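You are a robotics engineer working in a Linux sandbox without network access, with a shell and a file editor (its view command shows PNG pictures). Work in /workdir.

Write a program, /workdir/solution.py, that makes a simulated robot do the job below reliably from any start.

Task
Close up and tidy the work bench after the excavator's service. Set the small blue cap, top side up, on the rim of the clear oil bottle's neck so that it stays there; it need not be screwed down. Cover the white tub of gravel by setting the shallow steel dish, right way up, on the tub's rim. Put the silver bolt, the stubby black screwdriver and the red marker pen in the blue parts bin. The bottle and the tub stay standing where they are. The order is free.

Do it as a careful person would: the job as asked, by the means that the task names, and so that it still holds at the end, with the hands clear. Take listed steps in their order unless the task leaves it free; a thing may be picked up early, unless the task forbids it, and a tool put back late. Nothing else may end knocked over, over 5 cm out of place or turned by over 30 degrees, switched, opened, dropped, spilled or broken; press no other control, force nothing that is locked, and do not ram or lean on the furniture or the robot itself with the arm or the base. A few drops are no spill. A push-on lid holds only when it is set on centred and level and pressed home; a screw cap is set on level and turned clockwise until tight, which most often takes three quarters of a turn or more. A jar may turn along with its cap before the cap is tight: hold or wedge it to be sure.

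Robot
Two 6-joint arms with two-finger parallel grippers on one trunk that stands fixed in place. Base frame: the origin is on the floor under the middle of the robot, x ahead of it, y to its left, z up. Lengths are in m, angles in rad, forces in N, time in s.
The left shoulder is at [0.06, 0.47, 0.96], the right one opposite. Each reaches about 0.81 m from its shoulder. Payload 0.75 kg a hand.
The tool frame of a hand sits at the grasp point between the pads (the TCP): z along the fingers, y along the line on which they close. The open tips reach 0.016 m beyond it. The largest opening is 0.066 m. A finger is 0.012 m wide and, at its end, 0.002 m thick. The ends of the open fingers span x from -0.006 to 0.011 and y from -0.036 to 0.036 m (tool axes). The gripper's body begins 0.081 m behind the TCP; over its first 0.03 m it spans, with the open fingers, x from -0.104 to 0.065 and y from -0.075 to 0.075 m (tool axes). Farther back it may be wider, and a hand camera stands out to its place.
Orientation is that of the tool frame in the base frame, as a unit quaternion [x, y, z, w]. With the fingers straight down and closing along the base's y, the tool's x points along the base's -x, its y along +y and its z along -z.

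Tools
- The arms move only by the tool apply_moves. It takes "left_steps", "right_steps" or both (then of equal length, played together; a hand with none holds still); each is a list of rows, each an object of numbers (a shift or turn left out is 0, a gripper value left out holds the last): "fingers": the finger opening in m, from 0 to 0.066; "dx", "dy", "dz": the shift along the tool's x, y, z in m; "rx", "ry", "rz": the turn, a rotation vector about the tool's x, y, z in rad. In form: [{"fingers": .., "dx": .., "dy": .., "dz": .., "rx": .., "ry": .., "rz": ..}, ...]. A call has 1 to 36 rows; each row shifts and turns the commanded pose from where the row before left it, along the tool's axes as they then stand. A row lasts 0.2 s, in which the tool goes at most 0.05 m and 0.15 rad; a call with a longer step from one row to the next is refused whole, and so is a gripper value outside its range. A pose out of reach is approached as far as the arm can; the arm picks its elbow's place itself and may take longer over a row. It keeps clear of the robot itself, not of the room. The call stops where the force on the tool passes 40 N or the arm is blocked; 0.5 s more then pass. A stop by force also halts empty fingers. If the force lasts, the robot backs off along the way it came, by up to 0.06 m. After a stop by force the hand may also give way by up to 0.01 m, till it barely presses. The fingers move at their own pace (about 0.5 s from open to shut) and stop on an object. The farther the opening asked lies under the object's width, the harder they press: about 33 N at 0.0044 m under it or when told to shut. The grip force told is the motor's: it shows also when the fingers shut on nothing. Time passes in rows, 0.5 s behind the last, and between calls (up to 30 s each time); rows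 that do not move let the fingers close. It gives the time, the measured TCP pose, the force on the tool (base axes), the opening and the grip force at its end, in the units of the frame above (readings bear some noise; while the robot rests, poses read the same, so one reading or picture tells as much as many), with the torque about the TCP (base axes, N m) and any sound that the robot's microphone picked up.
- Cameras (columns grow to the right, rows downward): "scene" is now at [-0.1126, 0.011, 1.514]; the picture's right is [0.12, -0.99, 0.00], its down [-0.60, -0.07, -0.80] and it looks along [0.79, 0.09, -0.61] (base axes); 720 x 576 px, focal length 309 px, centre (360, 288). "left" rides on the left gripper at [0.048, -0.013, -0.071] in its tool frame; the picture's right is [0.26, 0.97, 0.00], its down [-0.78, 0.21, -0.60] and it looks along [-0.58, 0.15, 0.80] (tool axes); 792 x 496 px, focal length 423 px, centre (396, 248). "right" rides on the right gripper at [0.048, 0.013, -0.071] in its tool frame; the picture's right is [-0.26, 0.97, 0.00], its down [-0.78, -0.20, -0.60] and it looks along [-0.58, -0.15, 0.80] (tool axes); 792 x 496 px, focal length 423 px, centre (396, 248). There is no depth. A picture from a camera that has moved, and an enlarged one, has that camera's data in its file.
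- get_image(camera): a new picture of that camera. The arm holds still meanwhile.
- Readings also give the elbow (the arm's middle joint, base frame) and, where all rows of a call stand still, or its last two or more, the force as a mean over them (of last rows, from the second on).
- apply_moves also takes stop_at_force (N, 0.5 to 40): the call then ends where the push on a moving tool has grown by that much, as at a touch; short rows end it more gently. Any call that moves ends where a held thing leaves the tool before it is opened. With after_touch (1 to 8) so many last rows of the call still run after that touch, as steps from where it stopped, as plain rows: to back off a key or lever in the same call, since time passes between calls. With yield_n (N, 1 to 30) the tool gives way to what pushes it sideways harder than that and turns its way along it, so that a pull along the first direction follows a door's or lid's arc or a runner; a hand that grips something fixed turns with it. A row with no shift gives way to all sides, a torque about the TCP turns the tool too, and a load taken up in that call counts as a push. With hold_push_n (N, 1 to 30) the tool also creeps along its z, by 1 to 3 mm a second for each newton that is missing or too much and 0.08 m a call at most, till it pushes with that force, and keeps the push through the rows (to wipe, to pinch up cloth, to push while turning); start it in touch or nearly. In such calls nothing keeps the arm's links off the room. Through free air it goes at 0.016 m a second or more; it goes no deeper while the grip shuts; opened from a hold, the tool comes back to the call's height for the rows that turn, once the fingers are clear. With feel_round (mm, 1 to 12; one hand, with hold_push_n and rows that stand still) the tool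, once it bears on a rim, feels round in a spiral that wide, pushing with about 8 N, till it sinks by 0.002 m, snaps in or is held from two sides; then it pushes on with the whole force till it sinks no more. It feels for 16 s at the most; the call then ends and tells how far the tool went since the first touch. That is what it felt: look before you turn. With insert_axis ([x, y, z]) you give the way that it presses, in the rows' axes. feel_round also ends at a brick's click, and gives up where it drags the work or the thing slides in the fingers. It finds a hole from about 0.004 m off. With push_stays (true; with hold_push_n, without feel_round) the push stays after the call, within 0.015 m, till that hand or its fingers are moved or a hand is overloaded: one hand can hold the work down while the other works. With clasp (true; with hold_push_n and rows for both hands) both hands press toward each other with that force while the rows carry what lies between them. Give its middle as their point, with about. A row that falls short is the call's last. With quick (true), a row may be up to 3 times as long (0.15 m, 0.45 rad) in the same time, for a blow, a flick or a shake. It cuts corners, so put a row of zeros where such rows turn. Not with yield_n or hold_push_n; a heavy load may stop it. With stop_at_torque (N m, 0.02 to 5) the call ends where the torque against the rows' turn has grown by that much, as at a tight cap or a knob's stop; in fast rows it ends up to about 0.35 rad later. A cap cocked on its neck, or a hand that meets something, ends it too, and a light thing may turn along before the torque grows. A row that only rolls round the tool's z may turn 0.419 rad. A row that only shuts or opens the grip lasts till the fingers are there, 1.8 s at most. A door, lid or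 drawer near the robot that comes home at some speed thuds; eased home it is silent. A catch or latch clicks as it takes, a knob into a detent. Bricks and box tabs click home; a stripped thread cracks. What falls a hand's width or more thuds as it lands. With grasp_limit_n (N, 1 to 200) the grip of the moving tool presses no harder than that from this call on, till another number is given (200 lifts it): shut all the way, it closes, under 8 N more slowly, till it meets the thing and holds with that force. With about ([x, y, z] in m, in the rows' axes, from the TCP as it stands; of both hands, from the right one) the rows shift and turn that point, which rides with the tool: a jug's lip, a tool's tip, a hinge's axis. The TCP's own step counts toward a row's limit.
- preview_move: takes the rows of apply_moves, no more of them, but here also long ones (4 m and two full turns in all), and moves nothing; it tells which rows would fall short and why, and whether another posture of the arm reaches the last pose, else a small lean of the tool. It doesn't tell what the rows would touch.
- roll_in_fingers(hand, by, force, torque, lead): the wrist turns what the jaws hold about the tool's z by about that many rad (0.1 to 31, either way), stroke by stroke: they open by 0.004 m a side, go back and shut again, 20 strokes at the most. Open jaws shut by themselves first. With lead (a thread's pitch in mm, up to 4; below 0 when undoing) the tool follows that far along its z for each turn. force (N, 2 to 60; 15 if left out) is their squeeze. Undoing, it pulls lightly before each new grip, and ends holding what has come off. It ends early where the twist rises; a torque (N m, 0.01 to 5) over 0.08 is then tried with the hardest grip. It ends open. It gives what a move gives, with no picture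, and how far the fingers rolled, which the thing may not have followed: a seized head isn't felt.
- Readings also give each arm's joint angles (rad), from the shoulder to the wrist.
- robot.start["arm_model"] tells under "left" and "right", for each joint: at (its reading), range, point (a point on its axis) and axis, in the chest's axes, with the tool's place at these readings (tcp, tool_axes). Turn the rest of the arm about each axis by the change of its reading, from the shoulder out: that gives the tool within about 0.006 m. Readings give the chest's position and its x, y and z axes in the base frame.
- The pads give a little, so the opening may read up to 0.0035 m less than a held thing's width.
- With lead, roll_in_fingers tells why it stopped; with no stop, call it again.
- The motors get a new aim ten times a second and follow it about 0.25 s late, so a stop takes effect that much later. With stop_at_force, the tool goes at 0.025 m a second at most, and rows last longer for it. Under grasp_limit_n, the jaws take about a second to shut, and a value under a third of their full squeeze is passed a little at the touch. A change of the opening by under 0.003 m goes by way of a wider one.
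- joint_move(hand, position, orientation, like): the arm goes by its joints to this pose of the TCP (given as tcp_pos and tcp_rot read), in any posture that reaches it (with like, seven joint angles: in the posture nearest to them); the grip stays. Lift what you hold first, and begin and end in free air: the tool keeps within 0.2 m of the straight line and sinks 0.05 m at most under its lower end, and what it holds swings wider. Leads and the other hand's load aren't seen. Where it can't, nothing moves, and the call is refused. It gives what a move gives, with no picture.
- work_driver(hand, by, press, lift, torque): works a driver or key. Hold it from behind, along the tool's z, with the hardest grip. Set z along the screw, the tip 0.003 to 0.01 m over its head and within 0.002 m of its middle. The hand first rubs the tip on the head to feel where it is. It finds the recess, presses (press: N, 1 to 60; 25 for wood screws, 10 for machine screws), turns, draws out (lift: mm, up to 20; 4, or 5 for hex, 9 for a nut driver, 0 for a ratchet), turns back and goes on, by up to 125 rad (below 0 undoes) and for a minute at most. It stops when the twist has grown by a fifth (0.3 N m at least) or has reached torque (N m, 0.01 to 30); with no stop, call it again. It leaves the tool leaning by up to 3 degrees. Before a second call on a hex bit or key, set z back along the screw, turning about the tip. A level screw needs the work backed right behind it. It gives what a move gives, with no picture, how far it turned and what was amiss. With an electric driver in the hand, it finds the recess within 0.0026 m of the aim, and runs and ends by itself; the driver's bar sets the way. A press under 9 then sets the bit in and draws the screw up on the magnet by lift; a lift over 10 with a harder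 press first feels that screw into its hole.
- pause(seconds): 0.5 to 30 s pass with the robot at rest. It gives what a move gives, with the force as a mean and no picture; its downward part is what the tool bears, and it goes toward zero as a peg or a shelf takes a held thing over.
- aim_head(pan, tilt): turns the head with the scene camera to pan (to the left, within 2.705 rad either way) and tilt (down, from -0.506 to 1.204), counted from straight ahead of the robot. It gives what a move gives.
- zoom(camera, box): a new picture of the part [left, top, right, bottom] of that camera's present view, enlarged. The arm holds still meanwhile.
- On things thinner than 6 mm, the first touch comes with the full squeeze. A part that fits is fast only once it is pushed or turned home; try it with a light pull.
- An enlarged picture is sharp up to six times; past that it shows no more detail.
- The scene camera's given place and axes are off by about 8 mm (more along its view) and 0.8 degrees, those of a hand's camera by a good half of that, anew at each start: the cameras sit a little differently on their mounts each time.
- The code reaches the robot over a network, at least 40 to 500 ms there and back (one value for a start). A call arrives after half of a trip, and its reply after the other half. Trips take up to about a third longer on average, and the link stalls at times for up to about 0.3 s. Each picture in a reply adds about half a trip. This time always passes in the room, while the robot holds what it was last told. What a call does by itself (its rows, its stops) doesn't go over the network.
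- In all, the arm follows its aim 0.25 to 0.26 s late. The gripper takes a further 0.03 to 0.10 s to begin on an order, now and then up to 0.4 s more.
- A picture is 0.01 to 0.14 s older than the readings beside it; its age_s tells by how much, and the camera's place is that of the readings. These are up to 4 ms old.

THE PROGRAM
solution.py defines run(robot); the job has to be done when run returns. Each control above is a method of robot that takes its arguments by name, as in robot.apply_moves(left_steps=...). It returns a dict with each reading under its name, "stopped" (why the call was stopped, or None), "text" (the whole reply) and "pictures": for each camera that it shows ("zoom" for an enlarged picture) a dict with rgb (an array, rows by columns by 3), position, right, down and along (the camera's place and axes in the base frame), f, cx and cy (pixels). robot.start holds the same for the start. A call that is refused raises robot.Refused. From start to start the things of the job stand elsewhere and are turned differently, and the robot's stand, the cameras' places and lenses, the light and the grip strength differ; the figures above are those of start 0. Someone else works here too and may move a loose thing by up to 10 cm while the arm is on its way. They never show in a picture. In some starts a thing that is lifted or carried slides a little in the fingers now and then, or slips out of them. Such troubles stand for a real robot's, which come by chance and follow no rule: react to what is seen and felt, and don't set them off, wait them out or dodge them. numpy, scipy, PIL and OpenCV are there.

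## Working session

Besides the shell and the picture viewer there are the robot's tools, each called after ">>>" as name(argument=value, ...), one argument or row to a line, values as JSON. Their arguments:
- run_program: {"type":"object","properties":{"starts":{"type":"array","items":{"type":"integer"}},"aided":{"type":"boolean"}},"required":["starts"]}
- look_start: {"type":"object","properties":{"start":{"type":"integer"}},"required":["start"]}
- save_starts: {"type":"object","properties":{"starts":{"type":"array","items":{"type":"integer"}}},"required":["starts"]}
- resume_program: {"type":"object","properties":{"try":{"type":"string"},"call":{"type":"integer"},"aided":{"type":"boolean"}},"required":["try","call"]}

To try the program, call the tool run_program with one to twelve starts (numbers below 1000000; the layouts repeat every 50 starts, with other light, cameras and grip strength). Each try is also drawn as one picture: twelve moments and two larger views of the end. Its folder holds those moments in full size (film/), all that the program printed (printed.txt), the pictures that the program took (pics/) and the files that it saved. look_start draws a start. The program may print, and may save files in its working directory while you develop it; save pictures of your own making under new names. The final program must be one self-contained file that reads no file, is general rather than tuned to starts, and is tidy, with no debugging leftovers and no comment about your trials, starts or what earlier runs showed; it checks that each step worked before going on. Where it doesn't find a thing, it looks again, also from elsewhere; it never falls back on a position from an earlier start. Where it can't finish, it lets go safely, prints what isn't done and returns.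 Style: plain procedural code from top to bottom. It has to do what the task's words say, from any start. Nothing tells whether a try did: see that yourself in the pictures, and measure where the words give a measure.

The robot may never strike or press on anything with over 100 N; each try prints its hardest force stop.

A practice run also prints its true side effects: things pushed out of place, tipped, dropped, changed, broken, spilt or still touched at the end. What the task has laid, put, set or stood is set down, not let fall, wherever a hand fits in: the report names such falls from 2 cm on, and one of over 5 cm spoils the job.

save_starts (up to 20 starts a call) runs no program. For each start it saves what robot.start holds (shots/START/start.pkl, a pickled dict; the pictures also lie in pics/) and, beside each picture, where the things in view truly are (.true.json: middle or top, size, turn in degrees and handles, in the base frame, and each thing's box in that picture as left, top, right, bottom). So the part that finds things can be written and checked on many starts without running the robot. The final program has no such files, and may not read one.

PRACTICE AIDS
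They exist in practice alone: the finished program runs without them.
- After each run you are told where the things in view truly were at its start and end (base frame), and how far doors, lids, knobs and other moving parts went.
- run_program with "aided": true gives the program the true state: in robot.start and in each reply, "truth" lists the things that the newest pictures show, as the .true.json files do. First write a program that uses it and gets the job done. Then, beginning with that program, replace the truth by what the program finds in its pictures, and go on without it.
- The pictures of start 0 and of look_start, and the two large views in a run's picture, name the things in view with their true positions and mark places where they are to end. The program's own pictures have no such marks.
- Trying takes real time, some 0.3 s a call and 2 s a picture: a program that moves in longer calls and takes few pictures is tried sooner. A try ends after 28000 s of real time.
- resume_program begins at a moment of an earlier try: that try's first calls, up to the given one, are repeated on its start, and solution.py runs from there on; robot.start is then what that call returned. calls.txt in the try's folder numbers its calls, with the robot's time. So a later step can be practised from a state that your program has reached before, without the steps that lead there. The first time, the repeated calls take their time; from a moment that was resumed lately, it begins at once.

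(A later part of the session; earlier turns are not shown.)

```bash
cd /workdir/dev/parts; cat 30_calib.py 40_shapes.py
```

```text
# ---------------------------------------------------------------- cameras and calibration
# The given places of the cameras and the arms' readings are off by up to centimetres. The cloudy
# pattern of the bench top is matched between the scene camera and the hand cameras, and those
# errors are solved for.

MAP_STEP = 0.0015
MAP_GRID = lattice(np.arange(0.15, 0.95, MAP_STEP), np.arange(-0.85, 0.85, MAP_STEP), BENCH)[:, :, 0]
PATCH = 12
MATCHES_KEPT = 48
SCENE_SPREAD = np.repeat([0.008, 0.014], 3)
# An arm's errors: six joint offsets, the shift of its base, the shift and turn of its camera.
ARM_SPREAD = np.r_[0.012, 0.006, 0.006, np.repeat([0.035, 0.005], 3), 0.003, 0.003, 0.008, np.full(3, 0.006)]


def new_view(picture):
    axes = np.array([picture["right"], picture["down"], picture["along"]], float).T
    return SimpleNamespace(rgb=picture["rgb"], f=picture["f"], arm=None, bench=None,
                           centre=np.array([picture["cx"], picture["cy"]]) - 0.5,
                           pose=make_pose(picture["position"], Rotation.from_matrix(axes)))


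def scene_camera(world):
    return world.scene_given @ nudge(world.scene_error)


def hand_camera(arm, joints):
    return true_tool(arm, joints) @ arm.mount @ nudge(arm.error[9:])


def shows_bench(view, points):
    near = length(points - view.pose[:3, 3]) < 3.5 * (view.pose[2, 3] - BENCH)
    return near & in_frame(view, project(view, points))


def bench_pattern(view, grid):
    """The fine pattern of the bare bench top at the grid's points, and where the view shows it."""
    bare = shows_bench(view, grid)
    blur = max(0.4 * view.f * MAP_STEP / np.median(length(grid[bare] - view.pose[:3, 3])), 0.3)
    colour = np.log(sample(cv2.GaussianBlur(view.rgb.astype(np.float32), (0, 0), blur), project(view, grid)) + 5)
    light = colour.mean(-1)
    slope = np.hypot(*np.gradient(cv2.GaussianBlur(light, (0, 0), 1.0)))
    bare &= (light > np.log(50)) & (light < np.log(250)) & (slope < 0.02)
    bare &= np.abs(colour[..., 2] - colour[..., 0] - 0.1) < 0.35
    bare = cv2.erode(bare.astype(np.float32), np.ones((5, 5)))

    def local_mean(values, size):
        return cv2.GaussianBlur(values * bare, (0, 0), size) / (cv2.GaussianBlur(bare, (0, 0), size) + 1e-6)

    pattern = (local_mean(light, 0.8) - local_mean(light, 3)) * bare
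    return pattern / (np.sqrt(local_mean(pattern ** 2, 5)) + 1e-3), bare


def peak_offset(before, peak, after):
    return 0.5 * (before - after) / np.minimum(before - 2 * peak + after, -1e-9)


def mapped_to_bench(world, points):
    """The map is drawn by the scene camera's given pose; this is where its points really lie."""
    return meet_level(scene_camera(world), carried(np.linalg.inv(world.scene_given), points), BENCH)


def match_bench(world, view, reach):
    """Lines of sight of a hand view, each with the point of the bench map that it shows."""
    shown = np.argwhere(shows_bench(view, mapped_to_bench(world, MAP_GRID[::8, ::8]))) * 8
    if len(shown) < 60:
        return None
    low, high = shown.min(0), shown.max(0)
    grid = mapped_to_bench(world, MAP_GRID[low[0]:high[0] + 1, low[1]:high[1] + 1])
    pattern, bare = bench_pattern(view, grid)
    bench_map = np.pad(world.bench_map, reach)[low[0]:, low[1]:]
    stride = int(np.clip(np.sqrt(bare.sum() / 350), 5, 20))
    cover = cv2.blur(bare, (2 * PATCH, 2 * PATCH))[PATCH:-PATCH:stride, PATCH:-PATCH:stride]
    cells, found = [], []
    for i, j in np.argwhere(cover > 0.65) * stride:
        patch = pattern[i:i + 2 * PATCH, j:j + 2 * PATCH]
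        area = bench_map[i:i + 2 * (PATCH + reach), j:j + 2 * (PATCH + reach)]
        score = cv2.matchTemplate(area, patch, cv2.TM_CCORR) / (np.sum(patch ** 2) + 1e-6)
        a, b = np.unravel_index(score.argmax(), score.shape)
        if score[a, b] > 0.3 and 0 < min(a, b) and max(a, b) < 2 * reach:
            cells.append((i + PATCH, j + PATCH))
            found.append((i + PATCH - reach + a + peak_offset(*score[a - 1:a + 2, b]),
                          j + PATCH - reach + b + peak_offset(*score[a, b - 1:b + 2])))
    if len(cells) < 20:
        return None
    cells, found = np.array(cells), np.array(found)
    agree = np.flatnonzero(cv2.findHomography(cells.astype(float), found, cv2.RANSAC, 1.5, maxIters=5000)[1])
    if len(agree) < max(20, (0.5 if reach < PATCH else 0.12) * len(cells)):
        return None
    kept = agree[np.linspace(0, len(agree) - 1, MATCHES_KEPT).astype(int)]
    return SimpleNamespace(joints=view.joints, weight=min(np.sqrt(len(agree)) * stride / 140, 1),
                           directions=sight(view, project(view, grid[tuple(cells[kept].T)])),
                           points=MAP_GRID[low[0], low[1], :2] + found[kept] * MAP_STEP)


def calibrate(world, arms, with_scene=False):
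    """Fit the errors of these arms, and maybe of the scene camera, to all bench matches so far."""
    data = [{key: np.array([vars(seen)[key] for seen in arm.sightings])
             for key in ("joints", "directions", "points", "weight")} for arm in arms]
    spread = np.concatenate([ARM_SPREAD] * len(arms) + [SCENE_SPREAD] * with_scene)

    def misfit(scaled):
        errors = scaled * spread
        if with_scene:
            world.scene_error = errors[-6:]
        parts = [scaled]
        for index, (arm, seen) in enumerate(zip(arms, data)):
            arm.error = errors[15 * index:15 * index + 15]
            points = meet_level(hand_camera(arm, seen["joints"]), seen["directions"], BENCH)
            mapped = meet_level(world.scene_given, carried(np.linalg.inv(scene_camera(world)), points), BENCH)
            miss = (mapped[..., :2] - seen["points"]) / 0.001
            tamed = miss / (1 + length(miss)[..., None] ** 2) ** 0.25
            parts.append((tamed * seen["weight"][:, None, None]).ravel())
        return np.concatenate(parts)

    start = np.concatenate([arm.error for arm in arms] + [world.scene_error] * with_scene)
    misfit(least_squares(misfit, start / spread, ftol=1e-4, max_nfev=25).x)


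def register(world, view, reach):
    """Match a hand view to the bench map and refine its arm's calibration by it."""
    view.pose = hand_camera(view.arm, view.joints)
    seen = match_bench(world, view, reach)
    if seen is not None:
        view.arm.sightings = [old for old in view.arm.sightings if old.joints is not view.joints] + [seen]
        calibrate(world, [view.arm])
        view.pose = hand_camera(view.arm, view.joints)


def bench_colour(view, usual=None):
    """The logarithm of the bench top's colour in this view. A camera's tint stays, its exposure varies."""
    points = MAP_GRID[100:400:4, 150:-150:4]
    colours = np.log(sample(view.rgb, project(view, points))[shows_bench(view, points)] + 8.0)
    if usual is None:
        return np.median(colours[(np.ptp(colours, axis=1) < 0.45) & (colours.mean(1) > 4.2)], 0)
    excess = colours - usual
    excess = excess[(np.ptp(excess, axis=1) < 0.07) & (excess.mean(1) > -0.5)]
    return usual + (np.median(excess) if len(excess) > 100 else 0)


def postures(world):
    return {hand: (arm.joints, arm.gap) for hand, arm in world.arms.items()}


def check_reading(arm, tool):
    """Fit the offsets, one in base axes and one in tool axes, by which readings differ from the pictures' data."""
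    check = np.c_[np.eye(3), arm.reading[:3, :3], tool[:3, 3] - arm.reading[:3, 3]]
    arm.reading_checks = np.vstack([arm.reading_checks, check])
    arm.reading_error = np.linalg.lstsq(arm.reading_checks[:, :6], arm.reading_checks[:, 6], rcond=None)[0]


def hand_view(world, arm):
    view = new_view(world.robot.get_image(camera=arm.hand)["pictures"][arm.hand])
    tool = view.pose @ np.linalg.inv(arm.mount)
    check_reading(arm, tool)
    view.joints = arm.joints = arm_joints(arm.hand, tool)
    view.arm, view.postures, view.pose = arm, postures(world), hand_camera(arm, view.joints)
    return view


def scene_view(world, box):
    view = new_view(world.robot.zoom(camera="scene", box=[float(side) for side in box])["pictures"]["zoom"])
    if world.scene_given is None:
        world.scene_given = view.pose
    view.postures, view.pose = postures(world), scene_camera(world)
    return view


def scene_close_up(world, points):
    """The scene camera's picture, enlarged as far as it still shows all these points."""
    whole = new_view(world.robot.start["pictures"]["scene"])
    whole.pose, size = scene_camera(world), np.array(whole.rgb.shape[1::-1])
    pixels = project(whole, points)
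    half = size / 2 * np.clip(np.max(np.ptp(pixels, axis=0) / size), 1 / 6, 1)
    middle = np.clip((pixels.min(0) + pixels.max(0)) / 2, half, size - half)
    return scene_view(world, np.r_[middle - half, middle + half])


def bench_view(world):
    """The whole bench from the scene camera, put together from six enlarged pictures."""
    rows, columns = world.robot.start["pictures"]["scene"]["rgb"].shape[:2]
    width, height = columns / 3, rows / 3
    tiles = [[scene_view(world, (i * width, (j + 0.5) * height, (i + 1) * width, (j + 1.5) * height))
              for i in range(3)] for j in range(2)]
    view = tiles[0][0]
    view.rgb = np.vstack([np.hstack([tile.rgb for tile in row]) for row in tiles])
    return view


# ---------------------------------------------------------------- shapes and clearances
# A thing's frame has z up. It lies in the middle of the underside, or for the three long things
# in the middle of the axis, with x along it.

CAP_RADIUS, CAP_HEIGHT, CAP_HOLLOW = 0.017, 0.016, 0.01
DISH_RADIUS, DISH_HEIGHT, DISH_FOOT, DISH_FLARE = 0.0747, 0.042, 0.01, 0.35
TUB_RADIUS, TUB_HEIGHT = 0.05825, 0.085
BOTTLE_HEIGHT = 0.188
BIN_HALF, BIN_HEIGHT, BIN_FRONT, BIN_FLOOR = np.array([0.117, 0.075]), 0.125, 0.064, 0.005
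# Upright prisms: middle along x, half length, half width, corner radius, top.
PRISMS = {"cap": [(0, CAP_RADIUS, CAP_RADIUS, CAP_RADIUS, CAP_HEIGHT)],
          "dish": [(0, DISH_RADIUS, DISH_RADIUS, DISH_RADIUS, DISH_HEIGHT)],
          "tub": [(0, TUB_RADIUS, TUB_RADIUS, TUB_RADIUS, TUB_HEIGHT)],
          "bottle": [(0, 0.034, 0.034, 0.034, 0.16), (0, 0.017, 0.017, 0.017, BOTTLE_HEIGHT)],
          "bin": [(0, *BIN_HALF, 0.003, BIN_HEIGHT)],
          "marker": [(0, 0.0675, 0.009, 0.003, 0.009)],
          "screwdriver": [(0.02, 0.0275, 0.004, 0.003, 0.003), (-0.0215, 0.0265, 0.018, 0.008, 0.017)],
          "bolt": [(0, 0.029, 0.007, 0.003, 0.008)]}
GOALS = {"marker": "bin", "screwdriver": "bin", "bolt": "bin", "dish": "tub", "cap": "bottle"}
SEAT_HEIGHT = {"tub": TUB_HEIGHT - DISH_FOOT, "bottle": BOTTLE_HEIGHT - CAP_HOLLOW}
# How far a cover may lie aside of its seat, above it and tilted.
SEAT_TOLERANCE = {"cap": (0.004, 0.006, 0.14), "dish": (0.009, 0.006, 0.09)}
ROUND = ("cap", "dish", "tub", "bottle")
# How the long things lie on a level surface.
RESTING = {"marker": shift(z=0.009), "screwdriver": shift(z=0.013) @ spin(Y, 0.11), "bolt": shift(z=0.0073) @ spin(Y, 0.065)}


def ring(radius, height, count=24):
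    return spin(Z, np.linspace(0, 2 * np.pi, count, endpoint=False))[:, :3, X] * radius + [0, 0, height]


def rod(*sections):
    """Points round an axis along x, from pairs of place and radius."""
    places, radii = np.transpose(sections)
    between = np.union1d(places, np.arange(places[0], places[-1] - 0.007, 0.014))
    return np.vstack([ring(np.interp(place, places, radii), place, 8)[:, ::-1] for place in between])


def block(low, high, step=0.02):
    axes = [np.linspace(a, b, int(np.ceil((b - a) / step - 0.4)) + 1) for a, b in zip(low, high)]
    return lattice(*axes).reshape(-1, 3)


HULLS = {"cap": np.vstack([ring(CAP_RADIUS, 0, 8), ring(CAP_RADIUS, CAP_HEIGHT, 8)]),
         "dish": np.vstack([ring(0.045, 0, 12), ring(0.065, DISH_FOOT), ring(DISH_RADIUS, DISH_HEIGHT)]),
         "tub": np.vstack([ring(0.05, 0), ring(TUB_RADIUS, TUB_HEIGHT)]),
         "bottle": np.vstack([ring(0.033, 0), ring(0.033, 0.13), ring(0.014, BOTTLE_HEIGHT)]),
         "bin": block((*-BIN_HALF, 0), (*BIN_HALF, BIN_HEIGHT), 0.1),
         "marker": rod((-0.0675, 0.0085), (0.0675, 0.009)),
         "screwdriver": rod((-0.0475, 0.012), (-0.04, 0.017), (-0.02, 0.017), (0.004, 0.014), (0.0475, 0.003)),
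         "bolt": rod((-0.029, 0.009), (-0.022, 0.009), (0.029, 0.005))}
BIN_WALLS = [block((x, y, 0), (x + 0.077, y, BIN_HEIGHT), 0.1) for x in (-0.116, -0.039, 0.039) for y in (-0.073, 0.073)]
BIN_WALLS += [block((x, -0.073, 0), (x, 0.073, top), 0.1) for x, top in ((-0.115, BIN_HEIGHT), (0.112, BIN_FRONT))]
PAD_MIDDLE, TIP = 0.0025, 0.016
FINGER = np.array([(x, y, z) for z in (TIP, 0.003, -0.012, -0.027, -0.042, -0.058)
                   for x in (np.interp(z, (-0.05, TIP), (-0.029, -0.004)), np.interp(z, (-0.05, TIP), (0.033, 0.009)))
                   for y in (0, np.interp(z, (-0.04, TIP), (0.027, 0.003)))])
HAND_PARTS = [block((-0.03, -0.075, -0.1), (0.03, 0.075, -0.073)),
              block((0.043, -0.03, -0.095), (0.065, 0.03, -0.068)),
              block((-0.104, -0.024, -0.141), (-0.052, 0.024, -0.1)),
              block((-0.028, -0.028, -0.22), (0.028, 0.028, -0.125), 0.045)]
LINK = np.vstack([ring(0.04, height, 4) for height in np.linspace(0.06 - FOREARM, 0, 6)])


def hand_points(gap):
    finger = FINGER + [0, gap / 2, 0]
    return np.vstack([finger, finger * [1, -1, 1], *HAND_PARTS])


def resting(name):
    return RESTING.get(name, np.eye(4))


def over_bin(world, poses):
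    if "bin" not in world.things:
        return np.zeros(poses.shape[:-2], bool)
    local = carried(np.linalg.inv(world.things["bin"]), poses[..., None, :3, 3])[..., 0, :2]
    return np.all(np.abs(local) < BIN_HALF, -1)


def edge_distance(beside, above):
    return np.sqrt(np.maximum(beside, 0) ** 2 + np.maximum(above, 0) ** 2) + np.minimum(np.maximum(beside, above), 0)


def clearance(world, points, ignore, over):
    """The least distance of each row of points from the things; below zero inside one of them.

    The bin counts as solid, except for the rows that are over it: for those, all round it is wall."""
    points = np.moveaxis(points, -1, 0).astype(np.float32)
    low, high = points.min(1).T, points.max(1).T
    least = np.full(points.shape[1], 0.05)
    for name, pose in world.things.items():
        hull = carried(pose, HULLS[name])
        near = np.all((low < hull.max(0) + 0.05) & (high > hull.min(0) - 0.05), 1)
        if name in ignore or not near.any():
            continue
        back = np.linalg.inv(pose).astype(np.float32)
        x, y, z = np.tensordot(back[:3, :3], points[..., near], 1) + back[:3, 3, None, None]
        for middle, half_length, half_width, radius, top in np.float32(PRISMS[name]):
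            beside = edge_distance(np.abs(x - middle) - half_length + radius, np.abs(y) - half_width + radius) - radius
            if name == "bin":
                inward = np.minimum(half_length - 0.005 + x, half_width - 0.005 - np.abs(y))
                beside = np.where(over[:, None], inward - 0.02 * np.maximum(top - z, 0), beside)
                front = edge_distance(half_length - 0.012 - x, z - BIN_FRONT - 0.003)
                least = np.minimum(least, np.where(over, front.min(1), least))
            least = np.minimum(least, edge_distance(beside, z - top).min(1))
    return least


def strains(world, arm, tools, gap, load=None, load_poses=None, ignore=(), room=0.02):
    """How hard each tool pose is in several respects: 0 is at ease, 1 is the limit."""
    joints = joints_for(arm, tools)
    reach = length(wrist_offset(arm.hand, shift(*-arm.error[6:9]) @ tools))
    points = np.concatenate([carried(tools, hand_points(gap)), carried(arm_frames(arm.hand, joints)[1], LINK)], 1)
    ignore, over = (load, *ignore), over_bin(world, tools)
    terms = [np.interp(reach, (0.54, 0.584, 0.593, 0.598, 1.6), (0, 1, 1.03, 1.3, 40)),
             1 - np.minimum(joints - JOINT_LOW, JOINT_HIGH - joints).min(-1) / 0.15,
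             1 - (clearance(world, points, ignore, over) - 0.003) / room,
             1 - (points[:, 2 * len(FINGER):, Z].min(-1) - BENCH - 0.025) / 0.03]
    if load:
        terms.append(1 - clearance(world, carried(tools @ load_poses, HULLS[load]), ignore, over) / (0.6 * room))
    return np.maximum(np.stack(terms, -1), 0)


def cost_of(terms):
    return np.sum(np.minimum(terms, 1) ** 2 + 40 * np.maximum(terms - 1, 0), -1)
```

```bash
cd /workdir/dev/parts; cat 50_see.py 55_track.py
```

```text
# ---------------------------------------------------------------- finding things in pictures
# A thing is known by its outline and by spots of colour, given here in millimetres. A guessed pose
# is scored by how well both fit a picture; parts that are hidden count neither for nor against it.

BLUE, OTHER, RED, AMBER, WHITE, DARK, GLINT, BLACK, PLAIN = range(2, 11)
UNDECIDED = 0.3
PASS_MARK = {"bin": 0.27, "tub": 0.17, "dish": 0.25, "bottle": 0.15, "cap": 0.38,
             "marker": 0.35, "screwdriver": 0.17, "bolt": 0.2}


def hoop(height, radius, faces=(90, -90), count=20):
    """A round edge: points, tangents and the normals of its two faces, tilted up by these degrees."""
    outward = ring(1, 0, count)
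    normals = [outward * np.cos(tilt) + [0, 0, np.sin(tilt)] for tilt in np.radians(faces)]
    return np.stack([ring(radius / 1000, height / 1000, count), np.cross([0, 0, 1], outward), *normals], 1)


def crease(start, end, faces=((0, 0, 1), (0, 0, -1)), count=5):
    """A straight edge, in the same form as a hoop."""
    points = np.linspace(start, end, 2 * count + 1)[1::2] / 1000
    along = np.subtract(end, start) / length(np.subtract(end, start))
    return np.stack(np.broadcast_arrays(points, along, *np.array(faces)), 1)


def looks(grain, edges, flanks, spots, lying=False):
    """Flanks are (height, radius, height, radius, count). Spots are (colour, x, y, z, way toward the camera)."""
    sides = [(*point, (r1 - r0) / (h1 - h0)) for h0, r0, h1, r1, count in flanks
             for point in np.linspace((h0, r0), (h1, r1), count) / 1000]
    return SimpleNamespace(edges=np.vstack(edges).astype(np.float32), sides=np.float32(sides).reshape(-1, 3),
                           colours=np.array(spots)[:, 0].astype(int), spots=np.float32(spots)[:, 1:] / 1000,
                           grain=grain / 1000, frame=spin(Y, np.pi / 2 * lying))


def bin_looks(a=115.5, b=72.5, a0=112.5, b0=70.5, top=125):
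    down = (0, 0, -1)
    edges = [crease((-a, -b, top), (-a, b, top), count=9), crease((111, -60, 63.5), (111, 60, 63.5), count=9)]
    for side in (1, -1):
        edges += [crease((-a, side * b, top), (a, side * b, top), count=12),
                  crease((-a0, side * b0, 0), (a0, side * b0, 0), (down, (0, side, 0)), 8),
                  crease((side * a0, -b0, 0), (side * a0, b0, 0), (down, (side, 0, 0)))]
        edges += [crease((end * a0, side * b0, 0), (end * a, side * b, top), ((end, 0, 0), (0, side, 0)))
                  for end in (1, -1)]
    spots = [(BLUE, x, y, z, 0) for x in (-100, 0, 100) for y, z in ((-68, 110), (68, 110), (-60, 15), (60, 15))]
    return looks(8, edges, [], [(BLUE, 0, 0, 40, 0), (BLUE, -110, 0, 110, 0)] + spots)


TOP, BOTTOM, BAND = (0, 90), (0, -90), (0, 0)
LOOKS = {
    "bin": bin_looks(),
    "tub": looks(5, [hoop(85, 58.4, count=40), hoop(0, 49.7, BOTTOM, 24)], [(10, 51.3, 75, 57, 5)],
                 [(WHITE, 0, 0, *spot) for spot in ((70, 0), (25, 52), (55, 55), (80, -50))]),
    "dish": looks(5, [hoop(41.5, 74.9, count=48), hoop(14, 62.3, (155, 155), 28), hoop(10.5, 63, (-20, -20), 32)], [],
                  [(WHITE, 0, 0, *spot) for spot in ((30, 0), (14, -40), (30, -68), (42, 50))]
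                  + [(WHITE, *point, 0) for point in ring(55, 40, 4)]),
    "bottle": looks(3, [hoop(171.6, 17.1, count=24), hoop(188, 14, count=6), hoop(5, 33, BOTTOM, 12)],
                    [(15, 32.7, 110, 32.7, 6), (140, 28, 160, 18, 2)],
                    [(AMBER, 0, 0, *spot) for spot in ((100, 0), (90, -15), (12, 32))]
                    + [(BLUE, 0, 0, 171, 16), (BLUE, 0, 0, 171, 15)]),
    "cap": looks(3, [hoop(15.7, 16.6, TOP, 28), hoop(0, 16.5, BOTTOM, 28)], [(4, 17.2, 12, 17.2, 2)],
                 [(BLUE, 0, 0, 16, 0), (BLUE, 0, 0, 6, 16)] + [(BLUE, *point, 0) for point in ring(11, 16, 4)]
                 + [(OTHER, *point, 0) for point in ring(32, 8, 4)]),
    "marker": looks(4, [hoop(-67.5, 7.8, BOTTOM, 10), hoop(-59.7, 8.5, BAND, 10), hoop(18.8, 8.7, BAND, 10),
                        hoop(67.7, 7, TOP, 10)], [(-56, 8.5, 14, 8.5, 9), (26, 8.8, 62, 9.2, 5)],
                    [(WHITE, 0, 0, place, 8.5) for place in (0, -25, -50, 12)]
                    + [(RED, 0, 0, place, 8.5) for place in (-64, 26, 44, 60)], lying=True),
    "screwdriver": looks(3, [hoop(-43.2, 15, BAND, 14), hoop(3.1, 12.9, TOP, 14), hoop(32.4, 1.5, BAND, 4)],
                         [(-40, 17.6, -22, 17.5, 5), (-17, 16.5, -8, 14.2, 3), (9, 1.7, 30, 1.7, 4), (36, 2.2, 43, 1.6, 2)],
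                         [(DARK, 0, 0, place, 13) for place in (-4, -15, -26, -37)]
                         + [(GLINT, 0, 0, 19, 0), (GLINT, 0, 0, 28, 0), (BLACK, 0, 0, 39, 0)], lying=True),
    "bolt": looks(2.5, [hoop(-28.3, 8.4, BOTTOM, 12), hoop(-21.8, 8.4, TOP, 12), hoop(29.1, 4, TOP, 8)],
                  [(-16, 3.3, 25, 3.3, 9)],
                  [(GLINT, 0, 0, place, 0) for place in (0, -14, 12, 23)]
                  + [(PLAIN, 6, y, place, 0) for y, place in ((-17, 5), (17, 5), (0, 48), (0, -50))], lying=True)}


def ramp(values, low, high):
    return np.clip((values - low) / (high - low), 0, 1)


def screen(world, view, name):
    """For each pixel, how far away the nearest arm part or other thing is."""
    solids = [carried(pose, solid) for other, pose in world.things.items() if other != name
              for solid in (BIN_WALLS if other == "bin" else [HULLS[other]])]
    for hand, (joints, gap) in view.postures.items():
        arm = world.arms[hand]
        tool = true_tool(arm, joints)
        finger = FINGER + [0, gap / 2, 0]
        solids += [carried(tool, finger), carried(tool, finger * [1, -1, 1])]
        if arm is not view.arm:
            solids += [carried(tool, part) for part in HAND_PARTS]
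            solids += [carried(frame, LINK) for frame in arm_frames(hand, joints + arm.error[:6])[:2]]
    depth = np.full(view.rgb.shape[:2], 9, np.float32)
    for points in sorted(solids, key=lambda points: -length(points.mean(0) - view.pose[:3, 3])):
        ahead = points[(points - view.pose[:3, 3]) @ view.pose[:3, Z] > 0.004]
        if len(ahead) > 2:
            corners = np.clip(project(view, ahead), -9999, 9999).round().astype(np.int32)
            cv2.fillConvexPoly(depth, cv2.convexHull(corners), float(length(points.mean(0) - view.pose[:3, 3])))
    return cv2.copyMakeBorder(cv2.erode(depth, np.ones((3, 3)))[1:-1, 1:-1], 1, 1, 1, 1, cv2.BORDER_CONSTANT, value=0)


def window(world, view, name, points, grain):
    """The part of a view round these points at about a grain to the pixel, with maps of edges and colours."""
    distance = length(points - view.pose[:3, 3])
    ahead = (points - view.pose[:3, 3]) @ view.pose[:3, Z] > 0.3 * distance
    if not ahead.any():
        return None
    scale = min(np.median(distance[ahead]) / (view.f * grain), 1.0)
    pixels = project(view, points[ahead])
    low, high = np.clip([pixels.min(0) - 9 / scale, pixels.max(0) + 9 / scale], 0, view.rgb.shape[1::-1]).astype(int)
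    if np.min(high - low) * scale < 16:
        return None
    if view.bench is None:
        view.bench = bench_colour(view, view.arm.bench if view.arm else world.bench)
    part = SimpleNamespace(**vars(view))
    part.rgb = cv2.resize(view.rgb[low[1]:high[1], low[0]:high[0]], None, fx=scale, fy=scale, interpolation=cv2.INTER_AREA)
    part.f, part.centre = view.f * scale, (view.centre - low + 0.5) * scale - 0.5
    part.depth = screen(world, part, name)
    colour = np.log(cv2.GaussianBlur(part.rgb.astype(np.float32), (0, 0), 0.6) + 8) - np.float32(view.bench)
    across, down = cv2.Sobel(colour, -1, 1, 0) / 8, cv2.Sobel(colour, -1, 0, 1) / 8
    xx, yy, xy = (cv2.transform(term, np.ones((1, 3)) / 3) for term in (across * across, down * down, across * down))
    energy = xx + yy
    norm = np.sqrt((energy + 1e-7) * (cv2.dilate(energy, np.ones((5, 5))) + 0.025 ** 2))
    red, green, blue = cv2.split(colour)
    light, warmth = (red + green + blue) / 3, red - blue
    relief = light - cv2.GaussianBlur(light, (0, 0), max(4, 0.003 / grain))
    neutral = 1 - ramp(np.abs(warmth - 0.05), 0.17, 0.3)
    part.maps = {0: (xx - yy) / norm, 1: 2 * xy / norm,
                 BLUE: ramp(-warmth, 0.08, 0.3),
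                 OTHER: 1 - ramp(-warmth, 0.08, 0.3),
                 RED: ramp(red - np.maximum(green, blue), 0.2, 0.45),
                 AMBER: ramp(warmth, 0.12, 0.25) * (1 - ramp(red - green, 0.3, 0.45)),
                 WHITE: neutral * np.maximum(ramp(warmth, 0, 0.08) * ramp(light, -0.45, -0.2), ramp(light, 0.15, 0.35)),
                 DARK: neutral * ramp(warmth, 0, 0.08) * ramp(-light, 0.05, 0.25),
                 GLINT: neutral * ramp(relief, 0.03, 0.17),
                 BLACK: ramp(-relief, 0.08, 0.3),
                 PLAIN: 1 - ramp(np.sqrt(energy), 0.03, 0.08)}
    return part


def evidence(name, view, poses, edges=True):
    """How well each pose fits a window by colour and by outline (above 0 is in favour), and the share in sight."""
    model = LOOKS[name]
    local = (np.linalg.inv(view.pose) @ poses @ model.frame).astype(np.float32)
    eye = -np.einsum("nij,ni->nj", local[:, :3, :3], local[:, :3, 3])
    away = np.maximum(length(eye[:, :2]), 1e-3)[:, None, None]
    toward = eye[:, None] * np.float32([1, 1, 0]) / away

    def lookup(points):
        seen = carried(local, points)
        pixels = np.float32(view.centre) + np.float32(view.f) * seen[..., :2] / np.maximum(seen[..., 2:], 1e-3)
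        return seen, pixels, sample(view.depth, pixels) > length(seen)

    _, pixels, visible = lookup(model.spots[:, :3] + toward * model.spots[:, 3:])
    fit = np.zeros(visible.shape)
    for colour in set(model.colours):
        fit[:, model.colours == colour] = sample(view.maps[colour], pixels[:, model.colours == colour])
    colour_score = np.mean((fit - 0.5) * visible, 1)
    DEBUG[5:] = [pixels, fit, visible]
    if not edges:
        return colour_score, visible.mean(1), None
    points, tangents = (np.broadcast_to(model.edges[:, k], (len(poses), len(model.edges), 3)) for k in (0, 1))
    facing = np.maximum(*(eye @ model.edges[:, k].T - np.sum(model.edges[:, 0] * model.edges[:, k], 1)
                          for k in (2, 3))) > 0
    height, radius, slope = model.sides.T[..., None]
    lean = np.clip((radius + slope * (eye[:, None, 2:] - height)) / away, -1, 1)
    upward = np.float32([0, 0, 1])
    for side in (1, -1):
        outward = lean * toward + side * np.sqrt(1 - lean ** 2) * np.cross(upward, toward)
        points = np.concatenate([points, outward * radius + upward * height], 1)
        tangents = np.concatenate([tangents, outward * slope + upward], 1)
        facing = np.concatenate([facing, np.abs(lean[..., 0]) < 1], 1)
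    seen, pixels, visible = lookup(points)
    tangents = tangents @ np.swapaxes(local[:, :3, :3], 1, 2)
    u, v = (tangents[..., k] * seen[..., Z] - tangents[..., Z] * seen[..., k] for k in (X, Y))
    fit = -(sample(view.maps[0], pixels) * (u * u - v * v) + sample(view.maps[1], pixels) * 2 * u * v) / (u * u + v * v + 1e-12)
    share = (visible & facing) / np.maximum(facing.sum(1, keepdims=True), 1)
    DEBUG[:5] = [pixels, 0, fit, visible & facing, points]
    return colour_score, share.sum(1), np.sum((np.maximum(fit, 0) - UNDECIDED) * share, 1)


DEBUG = [0] * 8


def widened(points, margin):
    return (points[:, None] + margin * np.vstack([np.eye(3), -np.eye(3)[:2]])).reshape(-1, 3)


def windows(world, views, name, pose, margin, grain):
    points = widened(carried(pose, HULLS[name]), margin)
    return [part for part in (window(world, view, name, points, grain) for view in views) if part]


def score(name, parts, poses, colour_weight=0.5):
    total = np.zeros(len(poses))
    for part in parts:
        colour, _, outline = evidence(name, part, poses)
        total += outline + colour_weight * colour
    return total


def refine(world, name, views, pose, spread, grains=(0.003, 0.0015, 0.0008), pivot=np.eye(4)):
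    """The best pose near this one; spread is how far it may be off, in the axes of the pivot."""
    spread = np.array(spread, float)
    step, width = np.zeros(6), spread.copy()
    back = np.linalg.inv(pivot)
    for grain in grains:
        parts = windows(world, views, name, pose @ pivot @ nudge(step) @ back, 0.005 + 3 * width[:3].max(), grain)
        for _ in range(3):
            steps = step + width * world.random.normal(size=(160, 6)) * (np.arange(160) > 0)[:, None]
            fit = score(name, parts, pose @ pivot @ nudge(steps) @ back, colour_weight=0.1)
            fit -= 0.004 * np.sum((steps / (spread + 1e-9)) ** 2, 1)
            best = steps[np.argsort(-fit)[:12]]
            step, width = best[:4].mean(0), 0.7 * best.std(0) + 0.3 * width
    return pose @ pivot @ nudge(step) @ back


def merit(world, name, views, pose):
    """By how much a pose fits better than it has to, and how many whole views of the thing that rests on."""
    total = share = 0.0
    for part in windows(world, views, name, pose, 0.02, LOOKS[name].grain / 3):
        colour, seen, outline = evidence(name, part, pose[None])
        total, share = total + outline[0] + 0.5 * colour[0], share + seen[0]
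    return total - PASS_MARK[name] * share, share


def level_spread(name, spread):
    return spread * np.array([1, 1, 0, 0, 0, (name not in ROUND) / HULLS[name][:, X].max()])


def slide(world, name, views, pose, spread):
    """Refine the pose of a thing that lies or stands still: it can only shift sideways and turn."""
    grain = LOOKS[name].grain
    grains = [max(spread, grain / 2), max(spread / 2, grain / 3), grain / 4]
    return refine(world, name, views, pose, level_spread(name, spread), grains, np.linalg.inv(resting(name)))


def support(world, places):
    """The height of what a small thing would lie on at these places."""
    return BENCH + BIN_FLOOR * over_bin(world, shift(*places.T))


def laid_down(world, name, poses):
    """How a thing will lie once it is let go from each of these poses."""
    places = shift(*poses[:, :2, 3].T, support(world, poses[:, :3, 3]))
    return places @ spin(Z, np.arctan2(poses[:, 1, X], poses[:, 0, X])) @ resting(name)


def room_to_lie(world, name, poses):
    return clearance(world, carried(poses, HULLS[name]), (name, "bin"), None)


def distinct(poses, apart, count):
    """The first few poses that differ from each other in place or heading."""
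    kept = []
    while len(poses) and len(kept) < count:
        kept.append(poses[0])
        poses = poses[(length(poses[:, :3, 3] - poses[0, :3, 3]) > apart) | (poses[:, :3, X] @ poses[0, :3, X] < 0.8)]
    return np.array(kept)


def guesses(world, name, view, around, reach):
    """The few poses within reach of a point that fit this view best."""
    model, step, size = LOOKS[name], 1.3 * LOOKS[name].grain, HULLS[name].max(0)
    places = lattice(*(np.arange(max(middle - reach, low), min(middle + reach, high), step)
                       for middle, (low, high) in zip(around, BENCH_SPAN)), BENCH).reshape(-1, 3)
    places = places[shows_bench(view, places)]
    coarse, fine = (window(world, view, name, widened(places[::11], size.max()), grain)
                    for grain in (model.grain, model.grain / 2))
    if coarse is None:
        return []
    if name in GOALS:
        places[:, Z] = support(world, places)
    keys = places + carried(resting(name) @ model.frame, model.spots[:1, :3])
    pixels = project(coarse, keys)
    places = places[(sample(coarse.maps[model.colours[0]], pixels) > 0.3)
                    & (sample(coarse.depth, pixels) > length(keys - view.pose[:3, 3]))]
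    if not len(places):
        return []
    turns = 1 if name in ROUND else int(4 * size[X] / model.grain)
    poses = shift(*places.T)[:, None] @ (spin(Z, np.arange(turns) * 2 * np.pi / turns) @ resting(name))
    poses = poses.reshape(-1, 4, 4)
    colours = [evidence(name, coarse, batch, False)[0] for batch in np.array_split(poses, len(poses) // 20000 + 1)]
    poses = poses[np.argsort(-np.concatenate(colours))[:8000]]
    poses = distinct(poses[np.argsort(-score(name, [coarse], poses))], 2 * step, 100)
    jitter = world.random.normal(size=(60, 6)) * level_spread(name, 0.6 * step)
    poses = (poses[:, None] @ (np.linalg.inv(resting(name)) @ nudge(jitter) @ resting(name))).reshape(-1, 4, 4)
    return distinct(poses[np.argsort(-score(name, [fine], poses))], 4 * step, 3)


# ---------------------------------------------------------------- keeping track of the things
# world.things holds the last known poses; world.lost names the things that are no longer there.

def in_bin(world, name):
    pose = world.things[name]
    held = any(arm.load == name for arm in world.arms.values())
    return name != "bin" and not held and pose[2, 3] < BENCH + BIN_HEIGHT and over_bin(world, pose)


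def seat_of(world, base):
    return shift(*world.things[base][:3, 3]) @ shift(z=SEAT_HEIGHT[base])


def bases_under(world, name):
    return [base for base in SEAT_HEIGHT if base in world.things
            and length(world.things[name][:3, 3] - seat_of(world, base)[:3, 3]) < 0.04]


def is_done(world, name):
    base = GOALS[name]
    if name in world.lost or base not in world.things:
        return False
    if base == "bin":
        return in_bin(world, name)
    pose = world.things[name]
    aside, above, tilt = SEAT_TOLERANCE[name]
    offset = pose[:3, 3] - seat_of(world, base)[:3, 3]
    return length(offset[:2]) < aside and abs(offset[Z]) < above and pose[2, Z] > np.cos(tilt)


def settle_on(world, name, pose):
    """Take a thing's new pose; what is in the bin goes with it."""
    if name == "bin" and name in world.things:
        for other in [other for other in GOALS if other in world.things and in_bin(world, other)]:
            world.things[other] = pose @ np.linalg.inv(world.things[name]) @ world.things[other]
    world.things[name] = pose
    world.lost.discard(name)


def best_guess(world, name, views, poses):
    """The best of these rough poses after refining them, and its merit."""
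    marks = np.array([merit(world, name, views, pose) for pose in poses]).reshape(-1, 2)
    ratings = marks[:, 0] / np.maximum(marks[:, 1], 0.5)
    poses = [slide(world, name, views, pose, LOOKS[name].grain)
             for pose, rating in zip(poses, ratings) if rating > ratings.max() - 0.2]
    return max(((pose, merit(world, name, views, pose)[0]) for pose in poses),
               key=lambda pair: pair[1], default=(np.eye(4), -np.inf))


def search(world, name, views, least=0.15):
    """Look for a thing all over the bench, in one view after the other, and check it against all."""
    for view in views:
        pose, mark = best_guess(world, name, views, guesses(world, name, view, (0.5, 0.0), 1.0))
        if mark > least:
            settle_on(world, name, pose)
            return


def best_of(world, name, views, options):
    """Of pairs of a pose and a handicap, the pose that fits best after its handicap."""
    return max(options, key=lambda option: merit(world, name, views, option[0])[0] - option[1])[0]


def track(world, name, views, closely):
    """Check that a thing is still in its place, or else follow it to a place near by."""
    pose = world.things[name]
    mark, share = merit(world, name, views, pose)
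    if not closely and (share < 0.45 or mark > 0.1 * share or in_bin(world, name)):
        return
    if share > 0.2:
        options = [(pose, 0), (slide(world, name, views, pose, 0.001), 0.015),
                   (slide(world, name, views, pose, 0.7 * LOOKS[name].grain), 0.08)]
        if name in GOALS and bases_under(world, name):
            spread = [0.003, 0.003, 0.004, 0.1, 0.1, 0]
            options += [(refine(world, name, views, shift(z=rise) @ pose, spread), 0.08) for rise in (0, 0.007)]
        pose = best_of(world, name, views, options)
        mark, share = merit(world, name, views, pose)
    stowed = name in GOALS and GOALS[name] == "bin" and is_done(world, name)
    nearby = [guess for view in views for guess in guesses(world, name, view, pose[:2, 3], 0.125)]
    other, other_mark = best_guess(world, name, views, nearby)
    if other_mark > max(mark + 0.15, 0.25 if stowed and not over_bin(world, other) else 0.08):
        settle_on(world, name, other)
    elif mark > (0.08 if name in world.lost else -0.15 * share):
        settle_on(world, name, pose)
    elif mark < -0.1 - 0.8 * PASS_MARK[name] * share and not stowed:
        world.lost.add(name)


def track_load(world, arm, views):
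    """Measure how the held thing lies in the fingers; it may have shifted or swung."""
    name, tool = arm.load, tool_now(arm)
    pivot = np.linalg.inv(arm.load_pose) @ shift(x=PAD_MIDDLE, z=0.008)
    pose = tool @ arm.load_pose
    if name == "dish":
        spread, widths = [0.003, 0.001, 0.002, 0.05, 0.08, 0.05], ((0.3, 0.005), (1.0, 0.02), (2.0, 0.05))
    else:
        spread, widths = [0.003, 0.001, 0.002, 0.015, 0.08, 0.02], ((0.3, 0.02), (1.3, 0.09))
    options = [(refine(world, name, views, pose, np.multiply(spread, wider), pivot=pivot), handicap)
               for wider, handicap in widths]
    world.things[name] = best_of(world, name, views, [(pose, 0)] + options)
    arm.load_pose = np.linalg.inv(tool) @ world.things[name]


def look(world, arm, name):
    """Picture a thing from the hand and from the head, and bring all that is in sight up to date."""
    hand = hand_view(world, arm)
    register(world, hand, 8)
    if arm.load:
        world.things[arm.load] = tool_now(arm) @ arm.load_pose
    points = np.vstack([widened(carried(world.things[name], HULLS[name]), 0.11),
                        widened(tool_now(arm)[None, :3, 3], 0.06)])
    views = [scene_close_up(world, points), hand]
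    if arm.load:
        track_load(world, arm, views)
    for other in LOOKS:
        if other in world.things and other != arm.load and (other == name or other not in world.lost):
            track(world, other, views, other == name)
    if name in world.lost:
        raise Setback(f"the {name} is not where it was expected")
```

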